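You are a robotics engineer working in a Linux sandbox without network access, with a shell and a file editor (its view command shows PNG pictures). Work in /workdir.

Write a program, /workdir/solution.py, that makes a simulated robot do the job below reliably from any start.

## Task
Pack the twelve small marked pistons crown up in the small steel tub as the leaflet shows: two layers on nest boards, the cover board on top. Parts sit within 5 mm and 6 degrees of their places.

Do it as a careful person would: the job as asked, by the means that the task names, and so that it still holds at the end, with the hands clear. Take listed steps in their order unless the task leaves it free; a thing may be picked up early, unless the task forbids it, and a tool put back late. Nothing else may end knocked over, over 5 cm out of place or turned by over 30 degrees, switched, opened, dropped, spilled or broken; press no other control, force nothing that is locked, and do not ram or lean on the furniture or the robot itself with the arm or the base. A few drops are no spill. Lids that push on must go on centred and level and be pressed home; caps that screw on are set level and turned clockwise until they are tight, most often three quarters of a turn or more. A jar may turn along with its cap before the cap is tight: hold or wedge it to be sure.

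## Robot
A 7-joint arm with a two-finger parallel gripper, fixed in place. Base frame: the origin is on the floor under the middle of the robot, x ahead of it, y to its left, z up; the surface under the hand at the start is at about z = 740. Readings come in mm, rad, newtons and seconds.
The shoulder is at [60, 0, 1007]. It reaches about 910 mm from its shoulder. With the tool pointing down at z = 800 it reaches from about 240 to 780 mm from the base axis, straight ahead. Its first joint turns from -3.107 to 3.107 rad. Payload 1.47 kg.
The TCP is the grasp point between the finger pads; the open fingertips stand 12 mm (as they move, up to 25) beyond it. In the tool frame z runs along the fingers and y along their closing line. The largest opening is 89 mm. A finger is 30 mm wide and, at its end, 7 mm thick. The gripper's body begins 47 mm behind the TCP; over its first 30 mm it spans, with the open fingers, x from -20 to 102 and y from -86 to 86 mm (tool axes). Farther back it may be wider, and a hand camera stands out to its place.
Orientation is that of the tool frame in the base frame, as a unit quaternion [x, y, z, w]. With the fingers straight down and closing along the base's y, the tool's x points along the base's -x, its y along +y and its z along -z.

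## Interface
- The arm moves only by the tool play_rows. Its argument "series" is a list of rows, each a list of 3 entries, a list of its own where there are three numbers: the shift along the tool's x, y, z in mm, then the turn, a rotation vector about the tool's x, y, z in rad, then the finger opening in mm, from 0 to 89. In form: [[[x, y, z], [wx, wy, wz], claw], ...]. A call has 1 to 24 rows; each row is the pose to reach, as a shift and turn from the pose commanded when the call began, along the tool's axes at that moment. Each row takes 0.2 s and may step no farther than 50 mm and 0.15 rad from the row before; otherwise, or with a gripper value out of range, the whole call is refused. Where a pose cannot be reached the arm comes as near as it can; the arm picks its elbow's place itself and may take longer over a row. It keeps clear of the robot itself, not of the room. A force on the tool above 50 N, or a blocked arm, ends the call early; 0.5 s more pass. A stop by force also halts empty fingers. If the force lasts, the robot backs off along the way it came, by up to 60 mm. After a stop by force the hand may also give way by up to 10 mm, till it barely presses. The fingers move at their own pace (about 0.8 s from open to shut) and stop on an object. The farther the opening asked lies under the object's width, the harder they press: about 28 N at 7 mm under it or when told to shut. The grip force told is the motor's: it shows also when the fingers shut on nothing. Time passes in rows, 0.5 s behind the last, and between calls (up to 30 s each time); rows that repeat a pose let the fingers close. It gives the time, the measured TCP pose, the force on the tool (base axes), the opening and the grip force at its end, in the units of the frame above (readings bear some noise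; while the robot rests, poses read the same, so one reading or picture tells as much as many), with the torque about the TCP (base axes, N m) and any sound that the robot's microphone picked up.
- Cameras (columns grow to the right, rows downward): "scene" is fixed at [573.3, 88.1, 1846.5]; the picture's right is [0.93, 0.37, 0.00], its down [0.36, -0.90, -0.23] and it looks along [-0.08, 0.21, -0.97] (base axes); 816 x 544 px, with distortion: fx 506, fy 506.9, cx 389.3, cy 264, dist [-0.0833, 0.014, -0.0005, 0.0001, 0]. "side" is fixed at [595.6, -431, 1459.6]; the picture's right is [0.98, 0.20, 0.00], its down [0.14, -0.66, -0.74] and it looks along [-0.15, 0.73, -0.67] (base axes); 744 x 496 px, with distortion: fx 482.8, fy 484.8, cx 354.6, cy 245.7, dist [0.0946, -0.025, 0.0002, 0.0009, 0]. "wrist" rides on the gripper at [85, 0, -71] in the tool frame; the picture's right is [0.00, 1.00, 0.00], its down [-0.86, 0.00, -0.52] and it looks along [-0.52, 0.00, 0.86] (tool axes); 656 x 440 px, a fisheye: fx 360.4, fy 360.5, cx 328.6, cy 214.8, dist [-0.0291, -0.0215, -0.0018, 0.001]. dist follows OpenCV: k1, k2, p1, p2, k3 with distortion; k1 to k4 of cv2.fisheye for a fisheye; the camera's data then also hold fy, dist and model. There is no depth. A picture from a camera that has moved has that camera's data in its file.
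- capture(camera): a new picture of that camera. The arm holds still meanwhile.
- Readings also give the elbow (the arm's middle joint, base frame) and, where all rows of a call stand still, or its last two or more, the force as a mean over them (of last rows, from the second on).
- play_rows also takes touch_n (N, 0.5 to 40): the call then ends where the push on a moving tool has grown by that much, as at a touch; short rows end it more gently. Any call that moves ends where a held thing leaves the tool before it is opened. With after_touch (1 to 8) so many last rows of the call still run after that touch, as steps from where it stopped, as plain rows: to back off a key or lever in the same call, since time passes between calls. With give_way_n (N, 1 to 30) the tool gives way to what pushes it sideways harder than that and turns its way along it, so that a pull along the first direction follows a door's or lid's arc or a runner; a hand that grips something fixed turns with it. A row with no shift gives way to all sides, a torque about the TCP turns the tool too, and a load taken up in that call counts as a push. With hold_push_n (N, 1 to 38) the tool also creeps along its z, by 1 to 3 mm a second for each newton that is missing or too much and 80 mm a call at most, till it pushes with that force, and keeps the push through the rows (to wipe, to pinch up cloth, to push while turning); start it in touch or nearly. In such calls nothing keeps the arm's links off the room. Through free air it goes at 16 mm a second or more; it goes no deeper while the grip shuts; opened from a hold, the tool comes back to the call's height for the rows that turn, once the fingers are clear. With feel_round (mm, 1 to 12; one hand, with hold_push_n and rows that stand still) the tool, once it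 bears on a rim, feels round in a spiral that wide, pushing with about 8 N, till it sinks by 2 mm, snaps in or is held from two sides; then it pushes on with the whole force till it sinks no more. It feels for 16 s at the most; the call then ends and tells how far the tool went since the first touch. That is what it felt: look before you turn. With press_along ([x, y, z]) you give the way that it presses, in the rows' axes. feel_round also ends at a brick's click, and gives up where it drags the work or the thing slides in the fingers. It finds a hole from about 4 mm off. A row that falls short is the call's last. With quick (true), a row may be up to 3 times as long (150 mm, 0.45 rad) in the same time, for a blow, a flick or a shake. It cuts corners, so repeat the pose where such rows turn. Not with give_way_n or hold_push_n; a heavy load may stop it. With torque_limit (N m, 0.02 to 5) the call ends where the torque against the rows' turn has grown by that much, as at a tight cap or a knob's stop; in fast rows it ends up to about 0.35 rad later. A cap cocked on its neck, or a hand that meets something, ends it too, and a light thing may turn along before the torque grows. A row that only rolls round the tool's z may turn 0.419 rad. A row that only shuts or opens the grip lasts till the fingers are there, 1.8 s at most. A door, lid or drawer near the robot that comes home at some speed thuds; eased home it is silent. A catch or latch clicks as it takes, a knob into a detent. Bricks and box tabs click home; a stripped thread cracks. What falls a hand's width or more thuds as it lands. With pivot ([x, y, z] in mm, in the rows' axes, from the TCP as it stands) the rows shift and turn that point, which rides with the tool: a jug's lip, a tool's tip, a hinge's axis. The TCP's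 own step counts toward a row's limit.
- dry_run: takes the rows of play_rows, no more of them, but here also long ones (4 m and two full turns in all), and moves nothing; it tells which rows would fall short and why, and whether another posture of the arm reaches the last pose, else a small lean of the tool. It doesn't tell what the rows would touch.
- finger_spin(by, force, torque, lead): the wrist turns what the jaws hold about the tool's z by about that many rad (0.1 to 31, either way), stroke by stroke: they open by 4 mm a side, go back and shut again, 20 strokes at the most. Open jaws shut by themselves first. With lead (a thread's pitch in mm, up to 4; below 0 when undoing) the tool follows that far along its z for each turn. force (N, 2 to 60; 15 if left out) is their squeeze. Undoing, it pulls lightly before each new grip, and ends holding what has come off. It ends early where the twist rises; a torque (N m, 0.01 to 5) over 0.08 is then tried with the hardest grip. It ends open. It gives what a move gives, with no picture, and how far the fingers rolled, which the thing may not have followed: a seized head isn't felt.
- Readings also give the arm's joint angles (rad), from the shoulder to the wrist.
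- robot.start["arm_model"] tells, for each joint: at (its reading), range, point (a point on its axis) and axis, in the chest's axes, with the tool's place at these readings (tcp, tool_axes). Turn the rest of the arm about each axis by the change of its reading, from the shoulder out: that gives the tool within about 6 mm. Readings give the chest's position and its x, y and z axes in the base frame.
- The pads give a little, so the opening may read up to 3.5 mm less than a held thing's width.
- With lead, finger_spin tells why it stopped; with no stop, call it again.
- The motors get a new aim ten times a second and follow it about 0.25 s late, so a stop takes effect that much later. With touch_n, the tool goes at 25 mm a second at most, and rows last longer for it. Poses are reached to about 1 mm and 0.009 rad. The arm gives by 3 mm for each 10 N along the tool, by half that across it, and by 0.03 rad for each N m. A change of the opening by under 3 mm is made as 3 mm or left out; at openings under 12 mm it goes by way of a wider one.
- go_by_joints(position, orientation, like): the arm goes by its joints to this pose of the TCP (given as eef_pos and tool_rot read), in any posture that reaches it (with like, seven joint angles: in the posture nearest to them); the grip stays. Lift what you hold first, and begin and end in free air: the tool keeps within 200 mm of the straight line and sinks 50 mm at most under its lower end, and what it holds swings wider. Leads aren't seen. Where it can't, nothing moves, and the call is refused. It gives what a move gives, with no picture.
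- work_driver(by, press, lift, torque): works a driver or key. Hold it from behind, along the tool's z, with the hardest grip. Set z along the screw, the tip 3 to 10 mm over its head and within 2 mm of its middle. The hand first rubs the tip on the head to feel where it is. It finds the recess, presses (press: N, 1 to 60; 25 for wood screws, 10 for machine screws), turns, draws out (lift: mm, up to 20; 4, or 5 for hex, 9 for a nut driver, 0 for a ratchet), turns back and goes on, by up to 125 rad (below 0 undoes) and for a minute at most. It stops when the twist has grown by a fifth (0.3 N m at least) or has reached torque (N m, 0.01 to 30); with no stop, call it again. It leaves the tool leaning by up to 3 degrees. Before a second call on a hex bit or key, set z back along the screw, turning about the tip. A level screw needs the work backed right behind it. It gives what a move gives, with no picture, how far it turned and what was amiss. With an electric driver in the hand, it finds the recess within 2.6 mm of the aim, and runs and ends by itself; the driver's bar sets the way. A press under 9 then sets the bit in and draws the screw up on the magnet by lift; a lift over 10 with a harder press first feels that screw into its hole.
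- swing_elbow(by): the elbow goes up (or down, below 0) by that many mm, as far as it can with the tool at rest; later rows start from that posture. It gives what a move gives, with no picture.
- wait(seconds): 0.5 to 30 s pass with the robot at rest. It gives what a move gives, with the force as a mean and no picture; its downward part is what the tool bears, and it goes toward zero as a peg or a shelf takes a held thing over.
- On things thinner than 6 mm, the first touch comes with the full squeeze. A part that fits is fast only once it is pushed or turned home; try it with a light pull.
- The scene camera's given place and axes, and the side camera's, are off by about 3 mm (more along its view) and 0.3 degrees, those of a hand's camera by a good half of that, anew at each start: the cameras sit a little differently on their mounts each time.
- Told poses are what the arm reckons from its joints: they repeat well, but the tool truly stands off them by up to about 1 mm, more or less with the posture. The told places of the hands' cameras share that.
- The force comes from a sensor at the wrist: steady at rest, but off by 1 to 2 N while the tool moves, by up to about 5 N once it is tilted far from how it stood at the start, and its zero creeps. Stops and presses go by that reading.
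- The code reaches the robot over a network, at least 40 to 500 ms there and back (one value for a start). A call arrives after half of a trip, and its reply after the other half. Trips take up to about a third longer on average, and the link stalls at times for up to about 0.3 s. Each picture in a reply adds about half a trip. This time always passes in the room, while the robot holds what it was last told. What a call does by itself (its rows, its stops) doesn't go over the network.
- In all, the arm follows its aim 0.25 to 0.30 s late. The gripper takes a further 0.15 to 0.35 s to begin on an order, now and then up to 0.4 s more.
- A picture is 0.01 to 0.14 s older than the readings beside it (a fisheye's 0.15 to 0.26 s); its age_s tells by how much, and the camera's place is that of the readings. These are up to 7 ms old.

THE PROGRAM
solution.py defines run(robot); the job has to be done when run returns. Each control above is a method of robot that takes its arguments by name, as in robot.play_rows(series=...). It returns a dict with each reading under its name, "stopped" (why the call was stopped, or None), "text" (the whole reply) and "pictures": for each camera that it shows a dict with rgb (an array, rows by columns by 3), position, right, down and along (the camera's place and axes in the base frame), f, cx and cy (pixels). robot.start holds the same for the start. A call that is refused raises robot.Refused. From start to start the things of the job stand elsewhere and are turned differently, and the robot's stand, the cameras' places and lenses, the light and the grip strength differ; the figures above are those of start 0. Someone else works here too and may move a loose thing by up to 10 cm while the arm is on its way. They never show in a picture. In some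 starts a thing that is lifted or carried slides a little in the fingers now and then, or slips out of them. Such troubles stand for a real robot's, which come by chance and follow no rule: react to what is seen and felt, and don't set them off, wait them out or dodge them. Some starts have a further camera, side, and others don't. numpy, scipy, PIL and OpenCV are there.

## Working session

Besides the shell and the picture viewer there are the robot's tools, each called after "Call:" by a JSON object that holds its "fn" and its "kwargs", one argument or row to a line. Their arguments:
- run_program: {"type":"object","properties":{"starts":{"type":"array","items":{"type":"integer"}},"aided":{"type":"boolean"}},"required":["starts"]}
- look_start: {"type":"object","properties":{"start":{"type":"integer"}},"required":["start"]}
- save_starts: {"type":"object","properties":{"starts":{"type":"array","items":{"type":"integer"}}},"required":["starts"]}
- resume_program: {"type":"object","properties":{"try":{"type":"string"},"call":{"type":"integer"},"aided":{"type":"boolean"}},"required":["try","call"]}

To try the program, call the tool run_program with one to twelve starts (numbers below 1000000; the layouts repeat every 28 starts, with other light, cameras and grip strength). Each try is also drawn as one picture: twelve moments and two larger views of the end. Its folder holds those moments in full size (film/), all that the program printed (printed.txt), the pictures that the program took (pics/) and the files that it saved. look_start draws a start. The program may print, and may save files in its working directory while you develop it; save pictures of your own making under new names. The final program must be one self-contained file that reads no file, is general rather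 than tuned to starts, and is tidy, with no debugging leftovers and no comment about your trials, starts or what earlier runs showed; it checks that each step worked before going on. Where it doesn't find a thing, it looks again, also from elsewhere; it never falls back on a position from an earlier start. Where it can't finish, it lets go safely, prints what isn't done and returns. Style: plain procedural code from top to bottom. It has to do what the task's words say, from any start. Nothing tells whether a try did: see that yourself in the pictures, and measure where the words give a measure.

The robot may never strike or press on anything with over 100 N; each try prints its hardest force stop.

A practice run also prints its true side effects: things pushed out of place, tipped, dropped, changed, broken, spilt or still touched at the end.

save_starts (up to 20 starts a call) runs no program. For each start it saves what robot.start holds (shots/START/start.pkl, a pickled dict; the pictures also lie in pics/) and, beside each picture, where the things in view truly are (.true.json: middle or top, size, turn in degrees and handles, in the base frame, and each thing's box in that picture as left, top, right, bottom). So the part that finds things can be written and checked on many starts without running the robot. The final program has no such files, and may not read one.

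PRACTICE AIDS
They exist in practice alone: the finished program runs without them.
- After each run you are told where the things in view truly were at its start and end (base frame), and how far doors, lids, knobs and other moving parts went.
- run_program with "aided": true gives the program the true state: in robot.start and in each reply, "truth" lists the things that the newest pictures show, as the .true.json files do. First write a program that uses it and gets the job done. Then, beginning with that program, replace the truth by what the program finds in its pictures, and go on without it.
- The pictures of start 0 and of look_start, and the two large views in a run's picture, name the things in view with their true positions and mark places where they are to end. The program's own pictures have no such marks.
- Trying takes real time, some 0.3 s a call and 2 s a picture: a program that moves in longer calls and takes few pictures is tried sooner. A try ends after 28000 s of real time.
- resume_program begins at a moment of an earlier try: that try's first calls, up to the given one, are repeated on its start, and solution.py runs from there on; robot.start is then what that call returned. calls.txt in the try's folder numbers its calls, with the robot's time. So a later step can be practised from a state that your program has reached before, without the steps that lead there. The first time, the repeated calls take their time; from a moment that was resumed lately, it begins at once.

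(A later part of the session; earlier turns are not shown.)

```bash
cd /workdir && cat mk.sh && wc -l dev/p*.py && cat dev/p6.py
```

```text
cd /workdir; python3 - <<'PY'
import glob
open('solution.py','w').write('\n\n'.join(open(f).read() for f in sorted(glob.glob('dev/p[1-9].py'))))
PY
python3 -c "import solution" && python3 -m pyflakes solution.py 2>/dev/null; wc -l solution.py
   20 dev/p0.py
  225 dev/p1.py
  231 dev/p2.py
  164 dev/p3.py
  307 dev/p4.py
  166 dev/p5.py
  539 dev/p6.py
   75 dev/p7.py
   27 dev/pl.py
 1754 total
# ---------------------------------------------------------------- taking stock

def begin(robot):
    """Finds from the scene camera where the table is and brings the hand over it."""
    note(robot.start)
    camera = inverse(arm['tool']) @ prepare(robot.start['pictures']['wrist'])['pose']
    arm.update(camera=camera, mount=np.eye(4), opening=14.0, load=None)
    T, half = flat(*SHOULDER[:2], TABLE), (800, 800)
    green = mosaic([prepare(robot.start['pictures']['scene'])], T, half, 8.0, 'green')[0]
    places = grid(T, half, 8.0)[..., :2] - SHOULDER[:2]
    radius = np.linalg.norm(places, axis=-1)
    x, y = unit(places)[(green > 0.5) & (radius > 350) & (radius < 800)].sum(0)
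    world['ahead'] = np.arctan2(y, x)
    go_home(robot)


def set_tub(pose):
    """Takes a new pose of the tub, keeping its label side, and moves what lies in it along."""
    if 'tub' in world:
        if abs(wrap(yaw_of(pose) - yaw_of(world['tub']))) > np.pi / 2:
            pose = pose @ flat(0, 0, 0, np.pi)
        for thing in world['stack'] + list(world['packed'].values()):
            thing['pose'] = pose @ inverse(world['tub']) @ thing['pose']
    world['tub'] = pose


def wanted():
    """How many boards and pistons are not yet packed."""
    layers = len(world['stack'])
    return 3 - layers, 0 if layers == 3 else 12 - 6 * max(layers - 1, 0) - len(world['packed'])


def list_things(views):
    """Finds the tub and the loose boards and pistons in views of the table."""
    middle = polar(world['ahead'], 540, TABLE + RADIUS)
    tub, score = detect_tub(views, middle, 450)
    tub, share = refine(views, tub, tub_outlines, LEVEL)
    dbg(f'tub {score:.2f} {share:.2f}', end=' ')
    if score > 0.3 and share > 0.5:
        set_tub(flat(*tub[:2, 3], RIM, yaw_of(tub)))
    if 'tub' not in world:
        return
    map_table(views)
    outside = [without_tub(view) for view in views]
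    world['boards'] = detect_boards(outside, middle, 620)
    world['pistons'] = [p for p in world['pistons'] if in_tub(p['pose'])]
    found = [detect_standing(view, flat(*view['pose'][:2, 3], TABLE + HEIGHT / 2), (390, 390)) for view in outside]
    for piston in sorted(sum(found, []), key=lambda p: -p['steepness']):
        if all(apart(piston['pose'], other['pose']) > 40 for other in world['pistons']):
            world['pistons'].append(piston)
    if len(world['pistons']) < wanted()[1]:
        detect_fallen(outside, flat(*middle), (560, 560), wanted()[1] - len(world['pistons']))


def survey(robot, attempt):
    """Looks over the table, each time from other places and from more of them if something is missing."""
    arm['opening'] = 14.0
    views, aside, nearer = [], 0.05 * np.sin(2.0 * attempt), 25 * np.sin(1.3 * attempt)
    for places in SURVEYS:
        for side, radius, roll in places:
            views.append(look_down(robot, polar(world['ahead'] + side + aside, radius, 0), 1250, nearer, roll))
        list_things(views)
        if len(world['boards']) >= wanted()[0] and len(world['pistons']) >= wanted()[1]:
            break
    if 'tub' not in world:
        raise Trouble('the tub is not to be seen')
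    dbg(f'{len(world["boards"])} loose boards and', ''.join(p['kind'][0] for p in world['pistons']), f'in {len(views)} views')
    return views


def calibrate(robot):
    """Measures how the wrist camera sits on the hand, with the cover board as a target."""
    covers = [board['pose'] for board in world['boards'] if board['kind'] == 'cover']
    if not covers:
        raise Trouble('the cover board is not to be seen')
    views = []
    for roll in (-2.1, 0.0, 2.1):
        travel(robot, frame([*covers[0][:2, 3], CEILING + 26], aim(azimuth(covers[0][:3, 3]) + roll)))
        views.append(look(robot))
    mount, share = fit_mount(views, covers[0])
    if share < 0.6:
        raise Trouble('the cover board is not where it was')
    arm['mount'] = arm['mount'] @ mount
    world['calibrated'] = True


def find_label(robot, views):
    """Turns the tub's pose so that the wall with the label lies towards -v."""
    places = sorted(carry(world['tub'], [[0, 230, 0], [0, -230, 0]]), key=distance)
    for place, roll in zip(places, (0.0, 1.3)):
        if not any(label_contrast(views, world['tub'])):
            views = [look_down(robot, place, 1040, 0, roll)]
    front, back = label_contrast(views, world['tub'])
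    if not (front or back):
        raise Trouble('the label of the tub is not to be seen')
    in_front = front > back if front and back else front > 1.4 if front else back < 1.4
    world['tub'] = world['tub'] @ flat(0, 0, 0, 0.0 if in_front else np.pi)
    world['labelled'] = True


def look_into_tub(robot):
    for _ in range(3):
        view = look_down(robot, world['tub'][:3, 3], 1140, 50)
        pose, share = refine([view], world['tub'], tub_outlines, LEVEL)
        if share > 0.6 and apart(pose, world['tub']) < 20:
            set_tub(flat(*pose[:2, 3], RIM, yaw_of(pose)))
            return view
        set_tub(detect_tub([view], world['tub'][:3, 3], 280)[0])
    raise Trouble('the tub cannot be made out')


def wood_share(view, T, half):
    wood, seen = patch(view, T, half, 2.0, 'wood', 'seen')
    return (wood * seen).sum() / max(seen.sum(), 1.0)


def check_board(view):
    """Adds the next board to the stack if it lies in the tub as it should."""
    kind = 'cover' if len(world['stack']) == 2 else 'nest'
    place = board_place(kind)
    if wood_share(view, place, BOARD - 25) < 0.75:
        return
    pose, share = refine([view], place, BOARD_OUTLINES[kind], [3.0, 3.0, 4.0, 0.03, 0.03, 0.03])
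    miss = np.abs(box_corners(pose, BOARD, 0, 0) - box_corners(place, BOARD, 0, 0)).max()
    dbg(f'{kind}: share {share:.2f} miss {miss:.1f}', np.round((inverse(place) @ pose)[:3, 3], 1))
    if share > 0.6 and miss < 5:
        world['stack'].append({'kind': kind, 'pose': flat(*pose[:3, 3], yaw_of(pose))})
        world['packed'] = {}


def check_pockets(view):
    """Sorts the pistons in the tub into packed and astray, and gives the pockets that are free."""
    nest, rest = world['stack'][-1], copy_of(view)
    pistons = detect_standing(view, shifted(nest['pose'], (HEIGHT / 2 - POCKET_DEPTH + 2) * UP), TUB_INSIDE + 10)
    for piston in pistons:
        hide_piston(rest, piston['pose'])
    nest['pose'] = refine([rest], nest['pose'], nest_outlines, [2.0, 2.0, 0.01, 1e-6, 1e-6, 0.01], (4, 2, 2))[0]
    world['packed'], world['pistons'] = {}, [p for p in world['pistons'] if not in_tub(p['pose'])]
    notes = []
    for piston in pistons:
        misses = [piston['pose'][:3, 3] - piston_place(k)[:3, 3] for k in range(len(POCKETS))]
        pocket = int(np.argmin(np.linalg.norm(misses, axis=1)))
        notes.append((pocket, np.round(misses[pocket], 1).tolist()))
        if piston['kind'] == 'up' and np.hypot(*misses[pocket][:2]) < 3.5 and misses[pocket][2] < 4.0:
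            world['packed'][pocket] = piston
        else:
            world['pistons'].append(dict(piston, kind='fallen'))
    dbg('   ', sorted(notes))
    return [k for k, centre in enumerate(POCKETS)
            if k not in world['packed'] and wood_share(rest, nest['pose'] @ flat(*centre, 0), (20, 20)) > 0.8]


def inspect_tub(robot):
    """Looks what lies in the tub, and gives the free pockets."""
    view = look_into_tub(robot)
    if len(world['stack']) < 3 and len(world['packed']) == (6 if world['stack'] else 0):
        check_board(view)
    if len(world['stack']) not in (1, 2):
        return []
    free = check_pockets(view)
    if len(world['pistons']) < wanted()[1]:
        views = [view] + [look_down(robot, carry(world['tub'], [u, 0, 0]), 1110, 50) for u in (80, -80)]
        detect_fallen(views, shifted(world['stack'][-1]['pose'], 35 * UP), TUB_INSIDE + 20, wanted()[1] - len(world['pistons']))
    return free


# ---------------------------------------------------------------- handling

def forget(key, thing):
    world[key] = [other for other in world[key] if other is not thing]


def take(robot, thing, tool, width, doubt=0.0):
    """Comes down on a thing with the fingers open and grasps it."""
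    come_down(robot, tool, 50)
    if feel_down(robot, tool, 5.0, 5) > 3:
        raise Trouble('the fingers met something on their way down')
    grasp(robot, thing, inverse(arm['tool']) @ thing['pose'], width, doubt)


def pull_tub(robot, by):
    """Takes the tub by its near wall and draws it towards the robot."""
    walls = [world['tub'] @ flat(0, 0, 0, k * np.pi / 2) @ flat(0, TUB_INSIDE[1 - k % 2] + 4, 0) for k in range(4)]
    wall = min(walls, key=lambda T: np.linalg.norm(T[:3, 3] - SHOULDER))
    tool = best_tool(any_yaw(wall, 180), grip_of(0.0, (0.0, 4.0)), 30.0, blocks()[:1])[1]
    if tool is None:
        raise Trouble('the wall of the tub is out of reach')
    arm['opening'] = 30.0
    travel(robot, tool)
    if feel_down(robot, tool, 5.0, 5) > 3:
        raise Trouble('the fingers met something at the wall of the tub')
    set_fingers(robot, 0)
    feel_down(robot, shifted(arm['tool'], by), 4.0, 30)
    set_fingers(robot, 30)
    set_tub(shifted(world['tub'], (arm['tool'][:3, 3] - tool[:3, 3]) * [1, 1, 0]))


def draw_board(robot, board):
    """Hooks a fingertip into a pocket of a far board and draws it nearer."""
    tool, way = plan_draw(board)
    if tool is None:
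        raise Trouble('a board lies out of reach')
    arm['opening'] = 0.0
    travel(robot, tool)
    come_down(robot, tool, 50)
    if feel_down(robot, tool, 5.0, 5) > 3:
        raise Trouble('the fingertip met something above the pocket')
    feel_down(robot, shifted(tool, way), 5.0, 20)
    moved = (arm['tool'][:3, 3] - tool[:3, 3]) @ unit(way) - (np.linalg.norm(way) - DRAW)
    board['pose'] = shifted(board['pose'], max(moved, 0) * unit(way))
    glide(robot, [shifted(arm['tool'], -6 * unit(way))])


def measure_board_in_hand(robot):
    """Finds how the fingers hold the board now, even if it has swung between them, and gives its pose."""
    view, load, best = look(robot), arm['load'], (None, 0.0)
    pivot = frame([0, 0, fingertip(arm['width']) - 10], np.eye(3))
    for swing in (0.0, 0.15, -0.15, 0.3, -0.3, 0.45, -0.45):
        if best[1] < 0.65:
            start = view['tool'] @ nudge(pivot, [0, 0, 0, 0, swing, 0]) @ inverse(pivot) @ load['grip']
            fit = refine([view], start, BOARD_OUTLINES[load['thing']['kind']],
                         [3.0, 3.0, 3.0, 0.04, 0.04, 0.03], (14, 8, 4, 2, 2))
            best = max(best, fit, key=lambda option: option[1])
    pose, share = best
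    if share < 0.5:
        load['corners'] = box_corners(np.eye(4), BOARD, -85, 0)
        raise Trouble('the board cannot be made out in the hand')
    d = inverse(view['tool'] @ load['grip']) @ pose
    dbg(f'  in hand {share:.2f}', np.round(d[:3, 3], 1), np.round(np.degrees(Rotation.from_matrix(d[:3, :3]).as_rotvec()), 1))
    load['grip'] = inverse(view['tool']) @ pose
    return pose


def enter_tub(robot, place):
    """Dips the held board into the tub; where it bears on the rim, lifts it and shifts it away. Gives the tool's goal."""
    mouth = RIM + THICKNESS[arm['load']['thing']['kind']] - place[2, 3]
    for _ in range(6):
        measure_board_in_hand(robot)
        goal = place @ inverse(arm['load']['grip'])
        come_down(robot, goal, mouth + 5)
        free = np.array(robot.wait(seconds=0.5)['moment'])
        glide(robot, [eased(shifted(goal, (mouth + h) * UP)) for h in (2, -1, -4)])
        reply = robot.wait(seconds=0.5)
        x, y, _ = (reply['moment'] - free) @ place[:3, :3]
        dbg(f'  dip {-y:.3f} {x:.3f}', reply['force'], free)
        if np.hypot(x, y) < 0.06:
            return goal
        side = np.array([-y, x]) / BOARD
        place = place @ flat(*(-1.5 * side / np.abs(side).max()), 0)
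        glide(robot, [shifted(arm['tool'], 10 * UP)])
    raise Trouble('a board keeps catching on the rim of the tub')


def pack_board(robot):
    """Lays the next board in the tub."""
    kind = 'cover' if len(world['stack']) == 2 else 'nest'
    boards = [board for board in world['boards'] if board['kind'] == kind]
    if not boards:
        raise Trouble(f'no {kind} board is to be seen')
    board = min(boards, key=lambda b: (plan_board(b)[0], np.linalg.norm(b['pose'][:3, 3] - SHOULDER)))
    arm['opening'] = 26.0
    view = look_down(robot, board['pose'][:3, 3], 1060, 40)
    view = without_tub(view)
    near = [b for b in detect_boards([view], board['pose'][:3, 3], 230) if b['kind'] == kind]
    pose = min((b['pose'] for b in near), key=lambda T: apart(T, board['pose']), default=board['pose'])
    pose, share = refine([view], pose, BOARD_OUTLINES[kind], LEVEL, (10, 6, 3, 2, 2))
    if share < 0.6 or apart(pose, board['pose']) > 30:
        raise Trouble(f'the {kind} board is not where it was')
    board['pose'] = pose
    cost, grip, width, goal = plan_board(board)
    if cost == np.inf:
        dbg('draw')
        return draw_board(robot, board)
    place = goal @ grip
    dbg(f'{kind}: lean {np.degrees(lean_of(goal)):.0f} width {width} share {share:.2f}')
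    arm['opening'] = float(width + 20)
    take(robot, board, pose @ inverse(grip), width)
    travel(robot, goal)
    goal = enter_tub(robot, place)
    if arm['tool'][2, 3] > goal[2, 3] + 8 and feel_down(robot, shifted(goal, 5 * UP), 5.0, 6) > 5:
        measure_board_in_hand(robot)
        raise Trouble(f'the {kind} board met something on its way down')
    left = feel_down(robot, shifted(goal, -2 * UP), 1.2, 3)
    pose = measure_board_in_hand(robot)
    miss = np.abs(box_corners(pose, BOARD, 0, 0) - box_corners(place, BOARD, 0, 0))[:, 2].max()
    dbg(f'  left {left:.1f} miss {miss:.1f}')
    if miss > 5:
        raise Trouble(f'the {kind} board did not go down into the tub')
    release(robot, 10)
    forget('boards', board)


def take_piston(robot, piston, grip, wish):
    """Looks at a standing piston from close by and grasps it, with the hand twisted as wished if there is room."""
    arm['opening'] = PICK
    tool = pick_tool(piston, grip, wish)[1]
    travel(robot, viewing(tool, piston['pose'][:3, 3] + 30 * UP))
    view = look(robot)
    near = [p for p in detect_standing(view, piston['pose'], (45, 45), 0.5) if apart(p['pose'], piston['pose']) < 8]
    if not near or near[0]['kind'] != piston['kind']:
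        raise Trouble('a piston is not where it was')
    middle = near[0]['pose'][:3, 3]
    piston['pose'] = flat(*middle, heading_of(tool))
    take(robot, piston, piston['pose'] @ inverse(grip), 2 * RADIUS)


def examine(robot, piston):
    """Looks at a fallen piston from close by and from both sides, to learn how it lies or stands."""
    middle = piston['pose'][:3, 3]
    side = unit(np.cross(UP, middle - SHOULDER))
    views = [look_down(robot, middle + step * side, 1110, 50) for step in (70, -70, 0)]
    forget('pistons', piston)
    pose, quality = fit_fallen(views, middle)
    dbg('examine', np.round(pose[:3, 3]), np.round(pose[:3, 2], 2), round(float(quality), 2))
    if quality < 0.6:
        raise Trouble('a fallen piston is not where it was')
    piston['pose'] = pose
    if pose[2, 2] > 0.97 and not in_tub(pose):
        for standing in detect_standing(views[-1], flat(*pose[:3, 3]), (45, 45)):
            if apart(standing['pose'], pose) < 8:
                piston.update(standing)
    world['pistons'].append(piston)


def take_fallen(robot, piston):
    """Grasps a fallen piston. Tells whether it lies level in the hand with its axis across the fingers' closing line."""
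    _, tool, opening = plan_fallen(piston)
    if tool is None:
        raise Trouble('there is no room to take a fallen piston')
    arm['opening'], pose = float(opening), piston['pose']
    level = flat(*pose[:2, 3], pose[2, 3] - resting_height(pose[:3, 2]) + HEIGHT / 2, heading_of(tool))
    piston['pose'] = level
    dbg(f'  take fallen lean {np.degrees(lean_of(tool)):.0f} opening {opening:.0f}')
    travel(robot, tool)
    take(robot, piston, tool, 2 * RADIUS, 6.0)
    return abs(pose[:3, 2] @ level[:3, 0]) > 0.97 and abs(pose[2, 2]) < 0.15


def carry_low(robot, goal):
    """Keeps the held piston low, where a fall does no harm, for as much of the way as is free. Tells if that is all."""
    load = arm['load']
    poses = [] if in_tub(load['rest']) else plan_low_carry(goal)
    if not poses:
        return False
    end = poses[-1] @ load['grip']
    if gaps(end[None, :3, 3], blocks(load['thing'])[1:])[0].min() > RADIUS + 5:
        rest = flat(*end[:2, 3], TABLE + HEIGHT / 2, yaw_of(end))
    else:
        rest = load['rest']
    glide(robot, poses)
    load['rest'] = rest
    return stride(poses[-1], frame([*goal[:2, 3], poses[-1][2, 3]], goal[:3, :3])) < 0.01


def measure_piston_in_hand(view):
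    """Finds how the fingers hold the piston now. Gives its pose and how far it has slid or swung."""
    load = arm['load']
    held, best = view['tool'] @ load['grip'], (None, 0.0)
    for swing in (0.0, 0.25, -0.25):
        for slide in (0.0, 7.0, 14.0):
            if best[1] < 0.68:
                fit = refine([view], nudge(held, [0, 0, -slide, 0, swing, 0]), upright_outlines,
                             [3.0, 1.0, 5.0, 0.005, 0.08, 1e-6], (14, 8, 4, 2, 2))
                best = max(best, fit, key=lambda option: option[1] + 0.03 * (option is best))
    pose, share = best
    if share < 0.5:
        raise Trouble('the piston cannot be made out in the hand')
    d = inverse(held) @ pose
    dbg(f'  hand {share:.2f}', np.round(d[:3, 3], 1), round(np.degrees(Rotation.from_matrix(d[:3, :3]).as_rotvec())[1], 1), end=' ')
    load['grip'] = inverse(view['tool']) @ pose
    return pose, np.linalg.norm(carry(pose, load['corners']) - carry(held, load['corners']), axis=1).max()


def aim_at_pocket(robot, pocket, tool):
    """Measures the held piston and the pocket in one picture, and gives the tool's pose with the piston seated."""
    nest, load = world['stack'][-1], arm['load']
    travel(robot, viewing(tool, carry(nest['pose'], [*POCKETS[pocket], 0])))
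    view = look(robot)
    pose = measure_piston_in_hand(view)[0]
    for T in [pose] + [piston['pose'] for piston in world['packed'].values()]:
        hide_piston(view, T)
    free = [centre for k, centre in enumerate(POCKETS) if k not in world['packed']]
    board = refine([view], nest['pose'], pocket_outlines(free), [3.0, 3.0, 0.01, 1e-6, 1e-6, 0.01], (6, 3, 2))[0]
    board, seen = refine([view], board, pocket_outlines([POCKETS[pocket]]), [1.0, 1.0, 0.01, 1e-6, 1e-6, 1e-6], (2, 2))
    if seen < 0.55 or wood_share(view, board @ flat(*POCKETS[pocket], 0), (20, 20)) < 0.9:
        raise Trouble('the pocket is not where it was')
    dbg(f'pocket {seen:.2f}', np.round((board - nest['pose'])[:2, 3], 1), end=' ')
    nest['pose'] = board
    place = flat(*piston_place(pocket)[:3, 3], heading_of(tool))
    return place @ inverse(load['grip'])


def pack_piston(robot, pocket, piston, grip, tool):
    """Sets an upright piston in a pocket."""
    dbg(f'pocket {pocket} lean {np.degrees(lean_of(tool)):.0f} tw {np.degrees(twist(tool)):.0f}', end='')
    take_piston(robot, piston, grip, twist(tool))
    carry_low(robot, tool)
    if measure_piston_in_hand(look(robot))[1] > 7:
        raise Trouble('the piston has slid in the fingers')
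    seated = aim_at_pocket(robot, pocket, tool)
    come_down(robot, seated, HEIGHT + 8)
    if feel_down(robot, shifted(seated, (POCKET_DEPTH + 4) * UP), 5.0, 5) > 5:
        raise Trouble('the piston met something above its pocket')
    left = feel_down(robot, shifted(seated, DROP * UP), 1.0, 3)
    dbg(f'left {left:.1f}', np.round((arm['tool'] - seated)[:2, 3], 1), end=' ')
    if left > 1.3:
        down = arm['tool'][:3, :3].T @ -UP
        reply = play(robot, [arm['tool']] * 2, hold_push_n=8, feel_round=3, press_along=down.tolist())
        dbg('FEEL', reply['stopped'], np.round((arm['tool'] - seated)[:3, 3], 1), end=' ')
        check_hold()
        if arm['tool'][2, 3] - seated[2, 3] > 3.8:
            raise Trouble('the piston did not go into its pocket')
    dbg()
    release(robot, RELEASE - 2 * RADIUS)
    forget('pistons', piston)


def set_down(robot, goal):
    """Lowers the load from a little above the goal until it stands."""
    if feel_down(robot, shifted(goal, 5 * UP), 5.0, 5) < 2:
        feel_down(robot, shifted(goal, -4 * UP), 1.2, 3)


def pitch(robot, place, first, last, lifts):
    """Leans the hand from one angle to another about the middle of a piston."""
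    leans = np.linspace(first, last, int(abs(last - first) / 0.12) + 2)
    tools = [shifted(place, lifts * UP) @ inverse(middle_grip(lean)) for lean in leans]
    glide(robot, tools[:1] + tools)


def quarter_turn(robot, place, lean, lying):
    """With the fingers open round a piston at the place, tips it over by a quarter turn."""
    before, after = (shifted(place, (RADIUS - HEIGHT / 2) * k * UP) for k in (lying, not lying))
    pitch(robot, before, lean, TURN_FROM, 0)
    grasp(robot, {'kind': 'fallen'}, middle_grip(TURN_FROM), 2 * RADIUS)
    pitch(robot, place, TURN_FROM, TURN_FROM + np.pi / 2, 20)
    set_down(robot, after @ inverse(middle_grip(TURN_FROM + np.pi / 2)))
    release(robot, 12)


def prepare_piston(robot):
    """Brings a piston that cannot be packed as it is to a free place and, if there is room, stands it up there."""
    piston, place, turnable = plan_move()
    dbg('prepare', piston['kind'], np.round(piston['pose'][:2, 3]), np.round(place[:2, 3]), turnable, round(np.degrees(wrap(yaw_of(place) - azimuth(place[:3, 3])))))
    if piston['kind'] == 'fallen':
        examine(robot, piston)
        if piston['kind'] != 'fallen':
            return
        quarters = int(take_fallen(robot, piston))
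    else:
        take_piston(robot, piston, easiest_grip(piston), wrap(yaw_of(place) - azimuth(place[:3, 3])))
        quarters = 2 * (piston['kind'] == 'down')
    grip = arm['load']['grip']
    goal = place @ inverse(grip) if turnable else best_tool(any_yaw(place), grip, PICK, blocks(piston))[1]
    if goal is None:
        raise Trouble('there is no room to set a piston down')
    if carry_low(robot, goal):
        glide(robot, [shifted(goal, HOVER * UP)])
    else:
        travel(robot, goal)
        come_down(robot, goal, 30)
    set_down(robot, goal)
    release(robot, 12)
    piston['pose'] = flat(*place[:3, 3])
    if turnable and quarters:
        quarter_turn(robot, place, lean_of(goal), quarters == 1)
    if turnable and quarters == 2:
        quarter_turn(robot, place, TURN_FROM + np.pi / 2, True)
        piston['kind'] = 'up'


def let_go(robot):
    """Puts back what the hand holds, opens it and lifts it clear."""
    load = arm['load']
    try:
        if load and arm['width'] > load['width'] - 3:
            goal = load['rest'] @ inverse(load['grip'])
            if apart(arm['tool'] @ load['grip'], load['rest']) > 15:
                travel(robot, goal)
                come_down(robot, goal, 50)
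            set_down(robot, goal)
    except (Trouble, robot.Refused) as trouble:
        print('While putting back:', trouble)
    arm['load'] = None
    set_fingers(robot, min(arm['width'] + 7, 89))
    rise = max(raised(arm['tool'])[2, 3], 960.0) - arm['tool'][2, 3]
    play(robot, line_to(arm['tool'], eased(shifted(arm['tool'], min(rise, 30) * UP))) + plumb(arm['tool'], min(rise, 30), rise))


# ---------------------------------------------------------------- the job

def next_step(robot):
    """Looks into the tub and does the next step of the leaflet."""
    arm['opening'] = max(arm['opening'], RELEASE) if world['stack'] else 89.0
    free = inspect_tub(robot)
    if len(world['stack']) == 3:
        return
    if len(world['stack']) < 2 and ('settled' not in world or apart(world['settled'], world['tub']) > 25):
        by = plan_pull()
        if by.any():
            dbg('pull', by)
            pull_tub(robot, by)
        world['settled'] = world['tub']
        if by.any():
            return
    if any(in_the_way(piston) for piston in world['pistons']):
        return prepare_piston(robot)
    if not world['stack'] or len(world['packed']) == 6:
        return pack_board(robot)
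    plan = plan_piston(free)
    if plan:
        return pack_piston(robot, *plan)
    return prepare_piston(robot)


def run(robot):
    begin(robot)
    troubles, in_vain, least, unsure = 0, 0, np.inf, True
    log = []
    while wanted()[0] and in_vain < 14:
        try:
            if unsure:
                if troubles:
                    go_home(robot)
                views = survey(robot, troubles)
                if not world.get('labelled'):
                    find_label(robot, views)
                if not world.get('calibrated'):
                    calibrate(robot)
                unsure = False
            next_step(robot)
        except (Trouble, robot.Refused) as trouble:
            dbg('\nTrouble:', arm['time'], trouble)
            log.append(str(trouble).replace('a move was stopped: stopped in', '')[:34])
            troubles, in_vain, unsure = troubles + 1, in_vain + 1, True
            let_go(robot)
        in_vain = 0 if sum(wanted()) < least else in_vain + 1
        least = min(least, sum(wanted()))
    print('end', wanted(), log)
```

```bash
cd /workdir && cat dev/p0.py; cat dev/p1.py dev/p5.py dev/p7.py
```

```text
import numpy as np, cv2
from scipy.spatial.transform import Rotation
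SHOULDER = np.array([60.0, 0.0, 1007.0])
state={}
def wrap(a): return (a+np.pi)%(2*np.pi)-np.pi
def aim(heading, lean=0.0):
    c,s,cl,sl=np.cos(heading),np.sin(heading),np.cos(lean),np.sin(lean)
    return np.array([[c*cl,s,c*sl],[s*cl,-c,s*sl],[sl,0,-cl]])
def note(r):
    state['r']=r; state['p']=np.array(r['eef_pos'],float); state['R']=Rotation.from_quat(r['tool_rot']).as_matrix(); return r
def move(robot,p,R,w,step=45,rest=0,**kw):
    p=np.array(p,float)
    d=state['R'].T@(p-state['p']); rv=Rotation.from_matrix(state['R'].T@R).as_rotvec()
    n=max(1,int(np.ceil(max(np.linalg.norm(d)/step,np.linalg.norm(rv)/0.14))))
    rows=[[list(d*min(k,n)/n),list(rv*min(k,n)/n),w] for k in range(1,n+1+rest)][:24]
    return note(robot.play_rows(series=rows,**kw))
def view(xy,z,az=None,lean=np.radians(31)):
    az=np.arctan2(xy[1],xy[0]-60) if az is None else az
    R=aim(az,lean); return np.array([*xy,z])-R@[85,0,-71],R
def polar(az,r): return SHOULDER[:2]+r*np.array([np.cos(az),np.sin(az)])
"""Packs twelve pistons crown up in a steel tub: nest board, six pistons, nest board, six pistons, cover."""
import functools

import cv2
import numpy as np
from scipy.spatial.transform import Rotation

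# Sizes in mm. The tub and the boards have u along their length, v across it and the label towards -v.
TABLE = 740.0
SHOULDER = np.array([60.0, 0.0, 1007.0])
SPAN = 641.0
DROP = 3.0
DRAW = 55.0
RELEASE = 57.0
PICK = 69.0
HOVER = 16.0
TURN_FROM = np.radians(-35.0)
MAP_HALF = 1000.0
MAP_STEP = 8.0
UP = np.array([0.0, 0.0, 1.0])
RIM = TABLE + 108.0
TUB_INSIDE = np.array([126.0, 86.0])
TUB_OUTSIDE = np.array([134.5, 94.5])
BOARD = np.array([123.5, 83.5])
THICKNESS = {'nest': 12.0, 'cover': 4.0}
TAB = np.array([15.0, 3.0, 24.0])
LABEL = np.array([66.0, -38.0])
POCKETS = np.array([[u, v] for u in (-81.0, 81.0, 0.0) for v in (40.5, -40.5)])
POCKET_RADIUS = 27.1
POCKET_DEPTH = 9.0
RADIUS = 26.0
HEIGHT = 46.0
BOWL_RADIUS = 13.7
GROOVES = (6.3, 11.3, 15.8)
BOARD_TOPS = TABLE + np.array([16.0, 65.0, 106.0])
CEILING = RIM + 30.0
CAMERA = np.array([85.0, 0.0, -71.0])

# Two rounds of places to look from, as angle from the table's middle, distance from the shoulder and roll of the hand.
SURVEYS = [[(0.3, 480, 1.3), (0.42, 600, 0), (0, 610, 0), (-0.42, 630, 0), (-0.3, 500, -1.3)],
           [(-0.6, 450, 0), (-0.3, 730, 0), (0, 430, 0), (0.35, 720, 0), (0.65, 430, 0)]]

# Outlines of the hand as (half width along x, corners in y and z), a finger's from the inner edge of its tip.
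FINGER = [(15.0, [(0, -37), (0, 0), (6.5, 0), (6.5, -37)]),
          (8.5, [(6.5, -5), (14, -9), (14, -41), (6.5, -41)]),
          (16.0, [(0, -37), (12, -39), (14, -49), (-5, -70)]),
          (5.5, [(14, -40), (47, -73), (47, -82), (5, -82)])]
BODY = [(21.0, [(-52, -75), (-35, -50), (35, -50), (52, -75)]),
        (38.0, [(-52, -160), (-52, -78), (52, -78), (52, -160)]),
        (48.0, [(-48, -160), (-48, -295), (48, -295), (48, -160)])]
BACK = (12.0, [(-20, -80), (-20, -136), (20, -136), (20, -80)])
LENS = (18.0, [(-18, -60), (-18, -100), (18, -100), (18, -60)])

# Kinds of edge: the map that shows it, whether that rises outwards, and over how many mm along it to look.
EDGE_KINDS = {'rim': ('chroma', 1, 5.0), 'wood': ('warmth', -1, 2.5), 'hollow': ('light', 1, 1.0),
              'face': ('red', -1, 1.0), 'outline': ('chroma', 1, 1.0), 'groove': ('light', 1, 1.0)}
# How far a fit may shift (mm) and turn (rad) a pose along its own axes.
LEVEL = [9.0, 9.0, 1.0, 1e-6, 1e-6, 0.1]
STANDING = [5.0, 5.0, 4.0, 1e-6, 1e-6, 1e-6]
ANYHOW = [9.0, 9.0, 9.0, 0.08, 0.08, 0.08]

arm = {}
world = {'stack': [], 'packed': {}, 'pistons': [], 'boards': []}


class Trouble(Exception):
    """A step did not work as planned."""


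# ---------------------------------------------------------------- geometry

def wrap(angle):
    return (angle + np.pi) % (2 * np.pi) - np.pi


def unit(v):
    return v / (np.sqrt((v * v).sum(-1, keepdims=True)) + 1e-12)


def turn(rotvec):
    return Rotation.from_rotvec(rotvec).as_matrix()


def frame(p, R):
    T = np.eye(4)
    T[:3, :3], T[:3, 3] = R, p
    return T


def flat(x, y, z, yaw=0.0):
    c, s = np.cos(yaw), np.sin(yaw)
    return np.array([[c, -s, 0.0, x], [s, c, 0.0, y], [0.0, 0.0, 1.0, z], [0.0, 0.0, 0.0, 1.0]])


def shifted(T, by):
    return frame(T[:3, 3] + by, T[:3, :3])


def carry(T, points):
    return np.asarray(points, float) @ T[:3, :3].T + T[:3, 3]


def inverse(T):
    return frame(-T[:3, :3].T @ T[:3, 3], T[:3, :3].T)


def yaw_of(T):
    return np.arctan2(T[1, 0], T[0, 0])


def apart(A, B):
    return np.linalg.norm(A[:2, 3] - B[:2, 3])


def distance(p):
    return np.linalg.norm(p[..., :2] - SHOULDER[:2], axis=-1)


def azimuth(p):
    return np.arctan2(p[1] - SHOULDER[1], p[0] - SHOULDER[0])


def polar(angle, radius, z):
    return np.array([SHOULDER[0] + radius * np.cos(angle), SHOULDER[1] + radius * np.sin(angle), z])


def aim(heading, lean=0.0):
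    """Tool axes with the camera towards the heading; a lean above zero tips the fingers that way."""
    c, s, cl, sl = np.cos(heading), np.sin(heading), np.cos(lean), np.sin(lean)
    return np.array([[c * cl, s, c * sl], [s * cl, -c, s * sl], [sl, 0.0, -cl]])


def heading_of(T):
    return np.arctan2(T[0, 1], -T[1, 1])


def lean_of(T):
    return np.arctan2(T[2, 0], -T[2, 2])


def fingertip(opening):
    """How far the fingertips stand beyond the TCP."""
    return np.sqrt(55.0 ** 2 - (opening / 2 - 9.0) ** 2) - 29.9


def prism(half_width, corners, spacing):
    corners = np.array(corners + corners[:1], float)
    outline = np.vstack([np.linspace(a, b, int(np.linalg.norm(b - a) / spacing) + 1, endpoint=False)
                         for a, b in zip(corners, corners[1:])])
    return np.vstack([np.insert(outline, 0, x, axis=1) for x in (-half_width, 0.0, half_width)])


def finger_parts(opening):
    return [(prism(*part, 4.0) + [0.0, opening / 2, fingertip(opening)]) * [1, side, 1]
            for part in FINGER for side in (1, -1)]


# ---------------------------------------------------------------- pictures

def project(view, points):
    """Pixels of points in the base frame; points that the camera cannot see land outside the picture."""
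    x, y, z = np.moveaxis((points - view['pose'][:3, 3]) @ view['pose'][:3, :3], -1, 0)
    k = view['dist']
    r = np.hypot(x, y) + 1e-9
    angle = np.arctan2(r, z)
    if view['model'] == 'fisheye':
        t = angle ** 2
        scale = np.where(angle < 1.15, angle * (1 + t * (k[0] + t * (k[1] + t * (k[2] + t * k[3])))), 9.0) / r
    else:
        t = np.tan(np.minimum(angle, 0.9))
        scale = np.where(angle < 0.9, t * (1 + t ** 2 * (k[0] + t ** 2 * k[1])), 9.0) / r
    return np.stack([view['cx'] + view['f'] * x * scale, view['cy'] + view['fy'] * y * scale], -1)


def sample(image, pixels):
    pixels = pixels.astype(np.float32)
    return cv2.remap(image, pixels[..., 0], pixels[..., 1], cv2.INTER_LINEAR)


def ramp(x, low, high):
    return np.clip((x - low) / (high - low), 0, 1).astype(np.float32)


def hide(view, points):
    """Marks the pixels that a convex thing covers as unusable."""
    pixels = project(view, points)
    pixels = pixels[np.abs(pixels).max(1) < 1500]
    if len(pixels) > 2:
        hull = cv2.convexHull(pixels.astype(np.int32))
        cv2.fillConvexPoly(view['seen'], hull, 0)
        cv2.polylines(view['seen'], [hull], True, 0, 9)


def prepare(picture):
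    """A picture with its camera's pose and maps of what is wood, green or grey in it."""
    view = {key: picture[key] for key in ('f', 'fy', 'cx', 'cy', 'dist', 'model')}
    axes = np.column_stack([picture['right'], picture['down'], picture['along']])
    view['pose'] = frame(picture['position'], Rotation.from_matrix(axes).as_matrix())
    view['rgb'] = np.asarray(picture['rgb'], np.float32)
    view['light'] = view['rgb'].mean(2)
    view['red'] = view['rgb'][..., 0].copy()
    view['warmth'] = view['red'] - view['rgb'][..., 2]
    view['chroma'] = np.ptp(cv2.GaussianBlur(view['rgb'], (0, 0), 0.6), axis=2)
    red, green, blue = np.moveaxis(np.log(cv2.GaussianBlur(view['rgb'], (0, 0), 1.0) + 3), 2, 0)
    view['wood'] = ramp(red - blue, 0.33, 0.5)
    view['green'] = ramp(green - (red + blue) / 2, 0.11, 0.19) * ramp(green - red, 0.05, 0.15)
    view['colour'] = np.maximum(view['wood'], view['green'])
    rows, columns = np.indices(view['light'].shape)
    view['seen'] = (np.hypot(columns - view['cx'], rows - view['cy']) < 0.96 * view['f']).astype(np.float32)
    return view


def prepare_wrist(picture, opening):
    view = prepare(picture)
    view['tool'] = view['pose'] @ inverse(arm['camera'])
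    view['pose'] = view['pose'] @ arm['mount']
    for part in finger_parts(opening) + [prism(*BODY[0], 8.0)]:
        hide(view, carry(view['tool'], part))
    return view


def grid(T, half, step):
    """Points of a plane patch round the origin of T, as rows along v and columns along u."""
    u, v = np.meshgrid(*(np.arange(-round(h / step), round(h / step) + 1) * step for h in half))
    return carry(T, np.stack([u, v, np.zeros_like(u)], -1))
# ---------------------------------------------------------------- moving and looking

def note(reply):
    arm['tool'] = frame(reply['eef_pos'], Rotation.from_quat(reply['tool_rot']).as_matrix())
    arm['width'], arm['joints'] = reply['gripper_width'], reply['joint angles']
    arm['time'] = reply['time']
    return reply


def between(A, B, t):
    """A pose on the straight way from A to B; the wrist rolls the way that stays within its range."""
    p = A[:3, 3] + t * (B[:3, 3] - A[:3, 3])
    first, last = (turn(-heading_of(T) * UP) @ T[:3, :3] for T in (A, B))
    heading = azimuth(p) + twist(A) + t * (twist(B) - twist(A))
    return frame(p, turn(heading * UP) @ first @ turn(t * Rotation.from_matrix(first.T @ last).as_rotvec()))


def stride(A, B):
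    """The way from A to B, in rows at full speed."""
    return max(np.linalg.norm(B[:3, 3] - A[:3, 3]) / 45,
               Rotation.from_matrix(A[:3, :3].T @ B[:3, :3]).magnitude() / 0.135)


def line_to(A, B, pace=1.0):
    count = int(max(stride(A, B), abs(twist(B) - twist(A)) / 0.135) / pace) + 1
    while True:
        poses = [between(A, B, k / count) for k in range(count + 1)]
        if max(stride(a, b) for a, b in zip(poses, poses[1:])) <= pace * 1.02:
            return poses[1:]
        count += 1


def play(robot, poses, **options):
    """Runs through the poses, with the opening last asked for. Gives the reply of the last call."""
    for first in range(0, len(poses), 24):
        steps = [inverse(arm['tool']) @ T for T in poses[first:first + 24]]
        series = [[T[:3, 3].tolist(), Rotation.from_matrix(T[:3, :3]).as_rotvec().tolist(), arm['opening']]
                  for T in steps]
        reply = note(robot.play_rows(series=series, **options))
        if reply['stopped'] or stride(arm['tool'], poses[first:first + 24][-1]) > 0.3:
            break
    return reply


def glide(robot, poses, **options):
    """Moves through free air along the poses."""
    path = [arm['tool']]
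    for T in poses:
        path += line_to(path[-1], T)
    stopped = play(robot, path[1:], **options)['stopped']
    if stopped:
        raise Trouble(f'a move was stopped: {stopped}')
    check_hold()
    if stride(arm['tool'], poses[-1]) > 0.3:
        raise Trouble('the arm fell short of a pose')


def go_elbow_up(robot, T):
    """Goes by the joints to a pose in free air, in the posture that all plans count on. Tells whether it could."""
    try:
        note(robot.go_by_joints(position=T[:3, 3].tolist(), orientation=Rotation.from_matrix(T[:3, :3]).as_quat().tolist(),
                                like=[azimuth(T[:3, 3]), 0.0, 0.0, 1.3, 0.0, 1.0, 0.0]))
    except robot.Refused:
        return False
    return True


def go_home(robot):
    home = frame(polar(world['ahead'], 560, 1140), aim(world['ahead'], np.radians(31)))
    if not go_elbow_up(robot, home):
        travel(robot, home)
        go_elbow_up(robot, home)


def raised(T):
    """The pose, eased and lifted so far that the hand and its load pass over all things on the table."""
    points = hand_points(arm['width'])[::3]
    if arm['load']:
        points = np.vstack([points, carry(arm['load']['grip'], arm['load']['corners'])])
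    for _ in range(3):
        T = eased(shifted(T, max(CEILING - carry(T, points)[:, 2].min(), 0) * UP))
    return T


def plumb(T, low, high):
    """Poses straight above T, from one height over it to another."""
    return [eased(shifted(T, h * UP)) for h in np.linspace(low, high, int(abs(high - low) / 30) + 2)]


def travel(robot, goal):
    """Goes straight up, then across to the goal or, if that lies low, to a place above it."""
    start, rise = arm['tool'], raised(arm['tool'])[2, 3] - arm['tool'][2, 3]
    poses = plumb(start, 0, rise)[1:] + plumb(start, rise, rise)[:1] if rise > 3 else [start]
    goal = raised(goal)
    glide(robot, poses + [raised(T) for T in line_to(poses[-1], goal, 0.9)] + [goal])


def come_down(robot, goal, height):
    """Goes over the goal and then, ready to stop at a touch, down to that height above it."""
    top = raised(goal)[2, 3] - goal[2, 3]
    glide(robot, [raised(T) for T in line_to(arm['tool'], raised(goal), 0.9)] + plumb(goal, top, top)[:1])
    if top > height + 1:
        glide(robot, plumb(goal, top, height)[1:], touch_n=8)


def feel_down(robot, goal, step, force):
    """Goes on to the goal in short steps and stops at a touch. Tells how far above the goal the hand ends."""
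    start = arm['tool']
    count = int(np.linalg.norm(goal[:3, 3] - start[:3, 3]) / step) + 1
    play(robot, [eased(between(start, goal, (k + 1) / count)) for k in range(count)], touch_n=force)
    check_hold()
    return arm['tool'][2, 3] - goal[2, 3]


def set_fingers(robot, opening):
    arm['opening'] = float(opening)
    play(robot, [arm['tool']])
    if opening > arm['width'] + 3:
        note(robot.wait(seconds=0.6))


def grasp(robot, thing, grip, width, doubt=0.0):
    """Shuts the fingers on a thing of that width and makes it the hand's load."""
    set_fingers(robot, max(width - doubt - 12, 0))
    if arm['width'] > width + 2.5:
        note(robot.wait(seconds=0.6))
    if not width - doubt - 3.5 < arm['width'] < width + 2 * doubt + 2.5:
        raise Trouble(f'the fingers shut to {arm["width"]} mm instead of {width} mm')
    if thing['kind'] in THICKNESS:
        corners = box_corners(np.eye(4), BOARD, -THICKNESS[thing['kind']] - 20, 0)
    else:
        corners = np.vstack([circle(RADIUS + doubt, end * (HEIGHT + doubt) / 2, 12)[:, :3] for end in (1, -1)])
    arm['load'] = {'thing': thing, 'grip': grip, 'width': arm['width'], 'corners': corners, 'rest': arm['tool'] @ grip}


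def check_hold():
    if arm['load'] and arm['width'] < arm['load']['width'] - 3:
        raise Trouble('the load has left the fingers')


def release(robot, margin):
    width, arm['load'] = arm['load']['width'], None
    set_fingers(robot, width + margin)


def look(robot):
    return prepare_wrist(robot.capture(camera='wrist')['pictures']['wrist'], arm['width'])


def look_down(robot, point, height, back=0.0, roll=0.0):
    """A picture straight down from that height, taken from over a point or so far nearer to the robot."""
    R = aim(azimuth(point) + roll, np.radians(31))
    goal = frame(polar(azimuth(point), np.clip(distance(point) - back, 400, 815), height) - R @ CAMERA, R)
    travel(robot, goal)
    if roll == 0 and height > 1120 and max(abs(wrap(arm['joints'][0] - azimuth(point))), abs(arm['joints'][2])) > 0.3:
        go_elbow_up(robot, goal)
    return look(robot)


def viewing(T, point):
    """The pose, raised and shifted so that the camera sees the point ahead of the fingers and their load."""
    for _ in range(3):
        T = raised(T)
        lens, ray = carry(T, CAMERA), T[:3, :3] @ [-np.sin(0.2), 0, np.cos(0.2)]
        T = shifted(T, point - lens - ray * (point[2] - lens[2]) / ray[2])
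    return T
def dbg(*a, **k):
    with open('log.txt', 'a') as f:
        print(*a, **k, file=f)


STATE = None
DROPS = None


class Traced:
    def __init__(self, robot):
        self.robot, self.start, self.Refused, self.n = robot, robot.start, robot.Refused, 0
        self.rng = np.random.default_rng(int(abs(robot.start['eef_pos'][0]) * 10))
        self.drops = 0

    def __getattr__(self, name):
        def call(**k):
            import sys
            who = []
            f = sys._getframe(1)
            while f and f.f_code.co_name not in ('run', 'next_step'):
                who.append(f.f_code.co_name)
                f = f.f_back
            who = [w for w in who[::-1] if w not in ('play', 'stepper')]
            before = arm.get('tool')
            drop = DROPS and name == 'play_rows' and arm.get('load') and DROPS(self, who, k)
            if drop:
                self.drops += 1
                rows = k['series'][:drop]
                k = dict(series=rows[:22] + [[rows[:22][-1][0], rows[:22][-1][1], min(arm['width'] + 6, 89)]])
            try:
                r = getattr(self.robot, name)(**k)
            except self.Refused as e:
                open('trace.txt', 'a').write(f'REFUSED {who} {e} {k.get("series", [0])[:1]}\n')
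                raise
            self.n += 1
            line = f'{self.n} {name[:4]} {">".join(who)}'
            if 'eef_pos' in r:
                T = frame(r['eef_pos'], Rotation.from_quat(r['tool_rot']).as_matrix())
                line += f' t{r["time"]:.1f} {r["eef_pos"]} h{np.degrees(twist(T)):.0f} l{np.degrees(lean_of(T)):.0f} w{r["gripper_width"]} F{r["force"]} e{np.round(r["elbow"]).tolist()}'
                if name == 'play_rows':
                    row = k['series'][-1]
                    goal = before @ frame(row[0], turn(row[1]))
                    line += f' n{len(k["series"])} miss{np.round((T - goal)[:3, 3], 1).tolist()}'
                extra = [x for x in r['text'].split('\n') if ':' not in x[:42] or x.startswith(('stopped', 'sound', 'heard', 'row'))]
                line += f' {extra}' if extra else ''
            if drop:
                dbg('\nDROP', who, drop, r['eef_pos'])
                r = dict(r, stopped='test drop', gripper_width=arm['width'] - 8)
            open('trace.txt', 'a').write(line + '\n')
            return r
        return call


_run, _next_step, _begin = run, next_step, begin


def next_step(robot):
    import pickle
    pickle.dump((world, arm), open(f'state_{robot.n}.pkl', 'wb'))
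    return _next_step(robot)


def begin(robot):
    if STATE is None:
        return _begin(robot)
    import pickle, base64, zlib
    w, a = pickle.loads(zlib.decompress(base64.b64decode(STATE)))
    world.update(w)
    arm.update(a)
    note(robot.start)


def run(robot):
    _run(Traced(robot))
```

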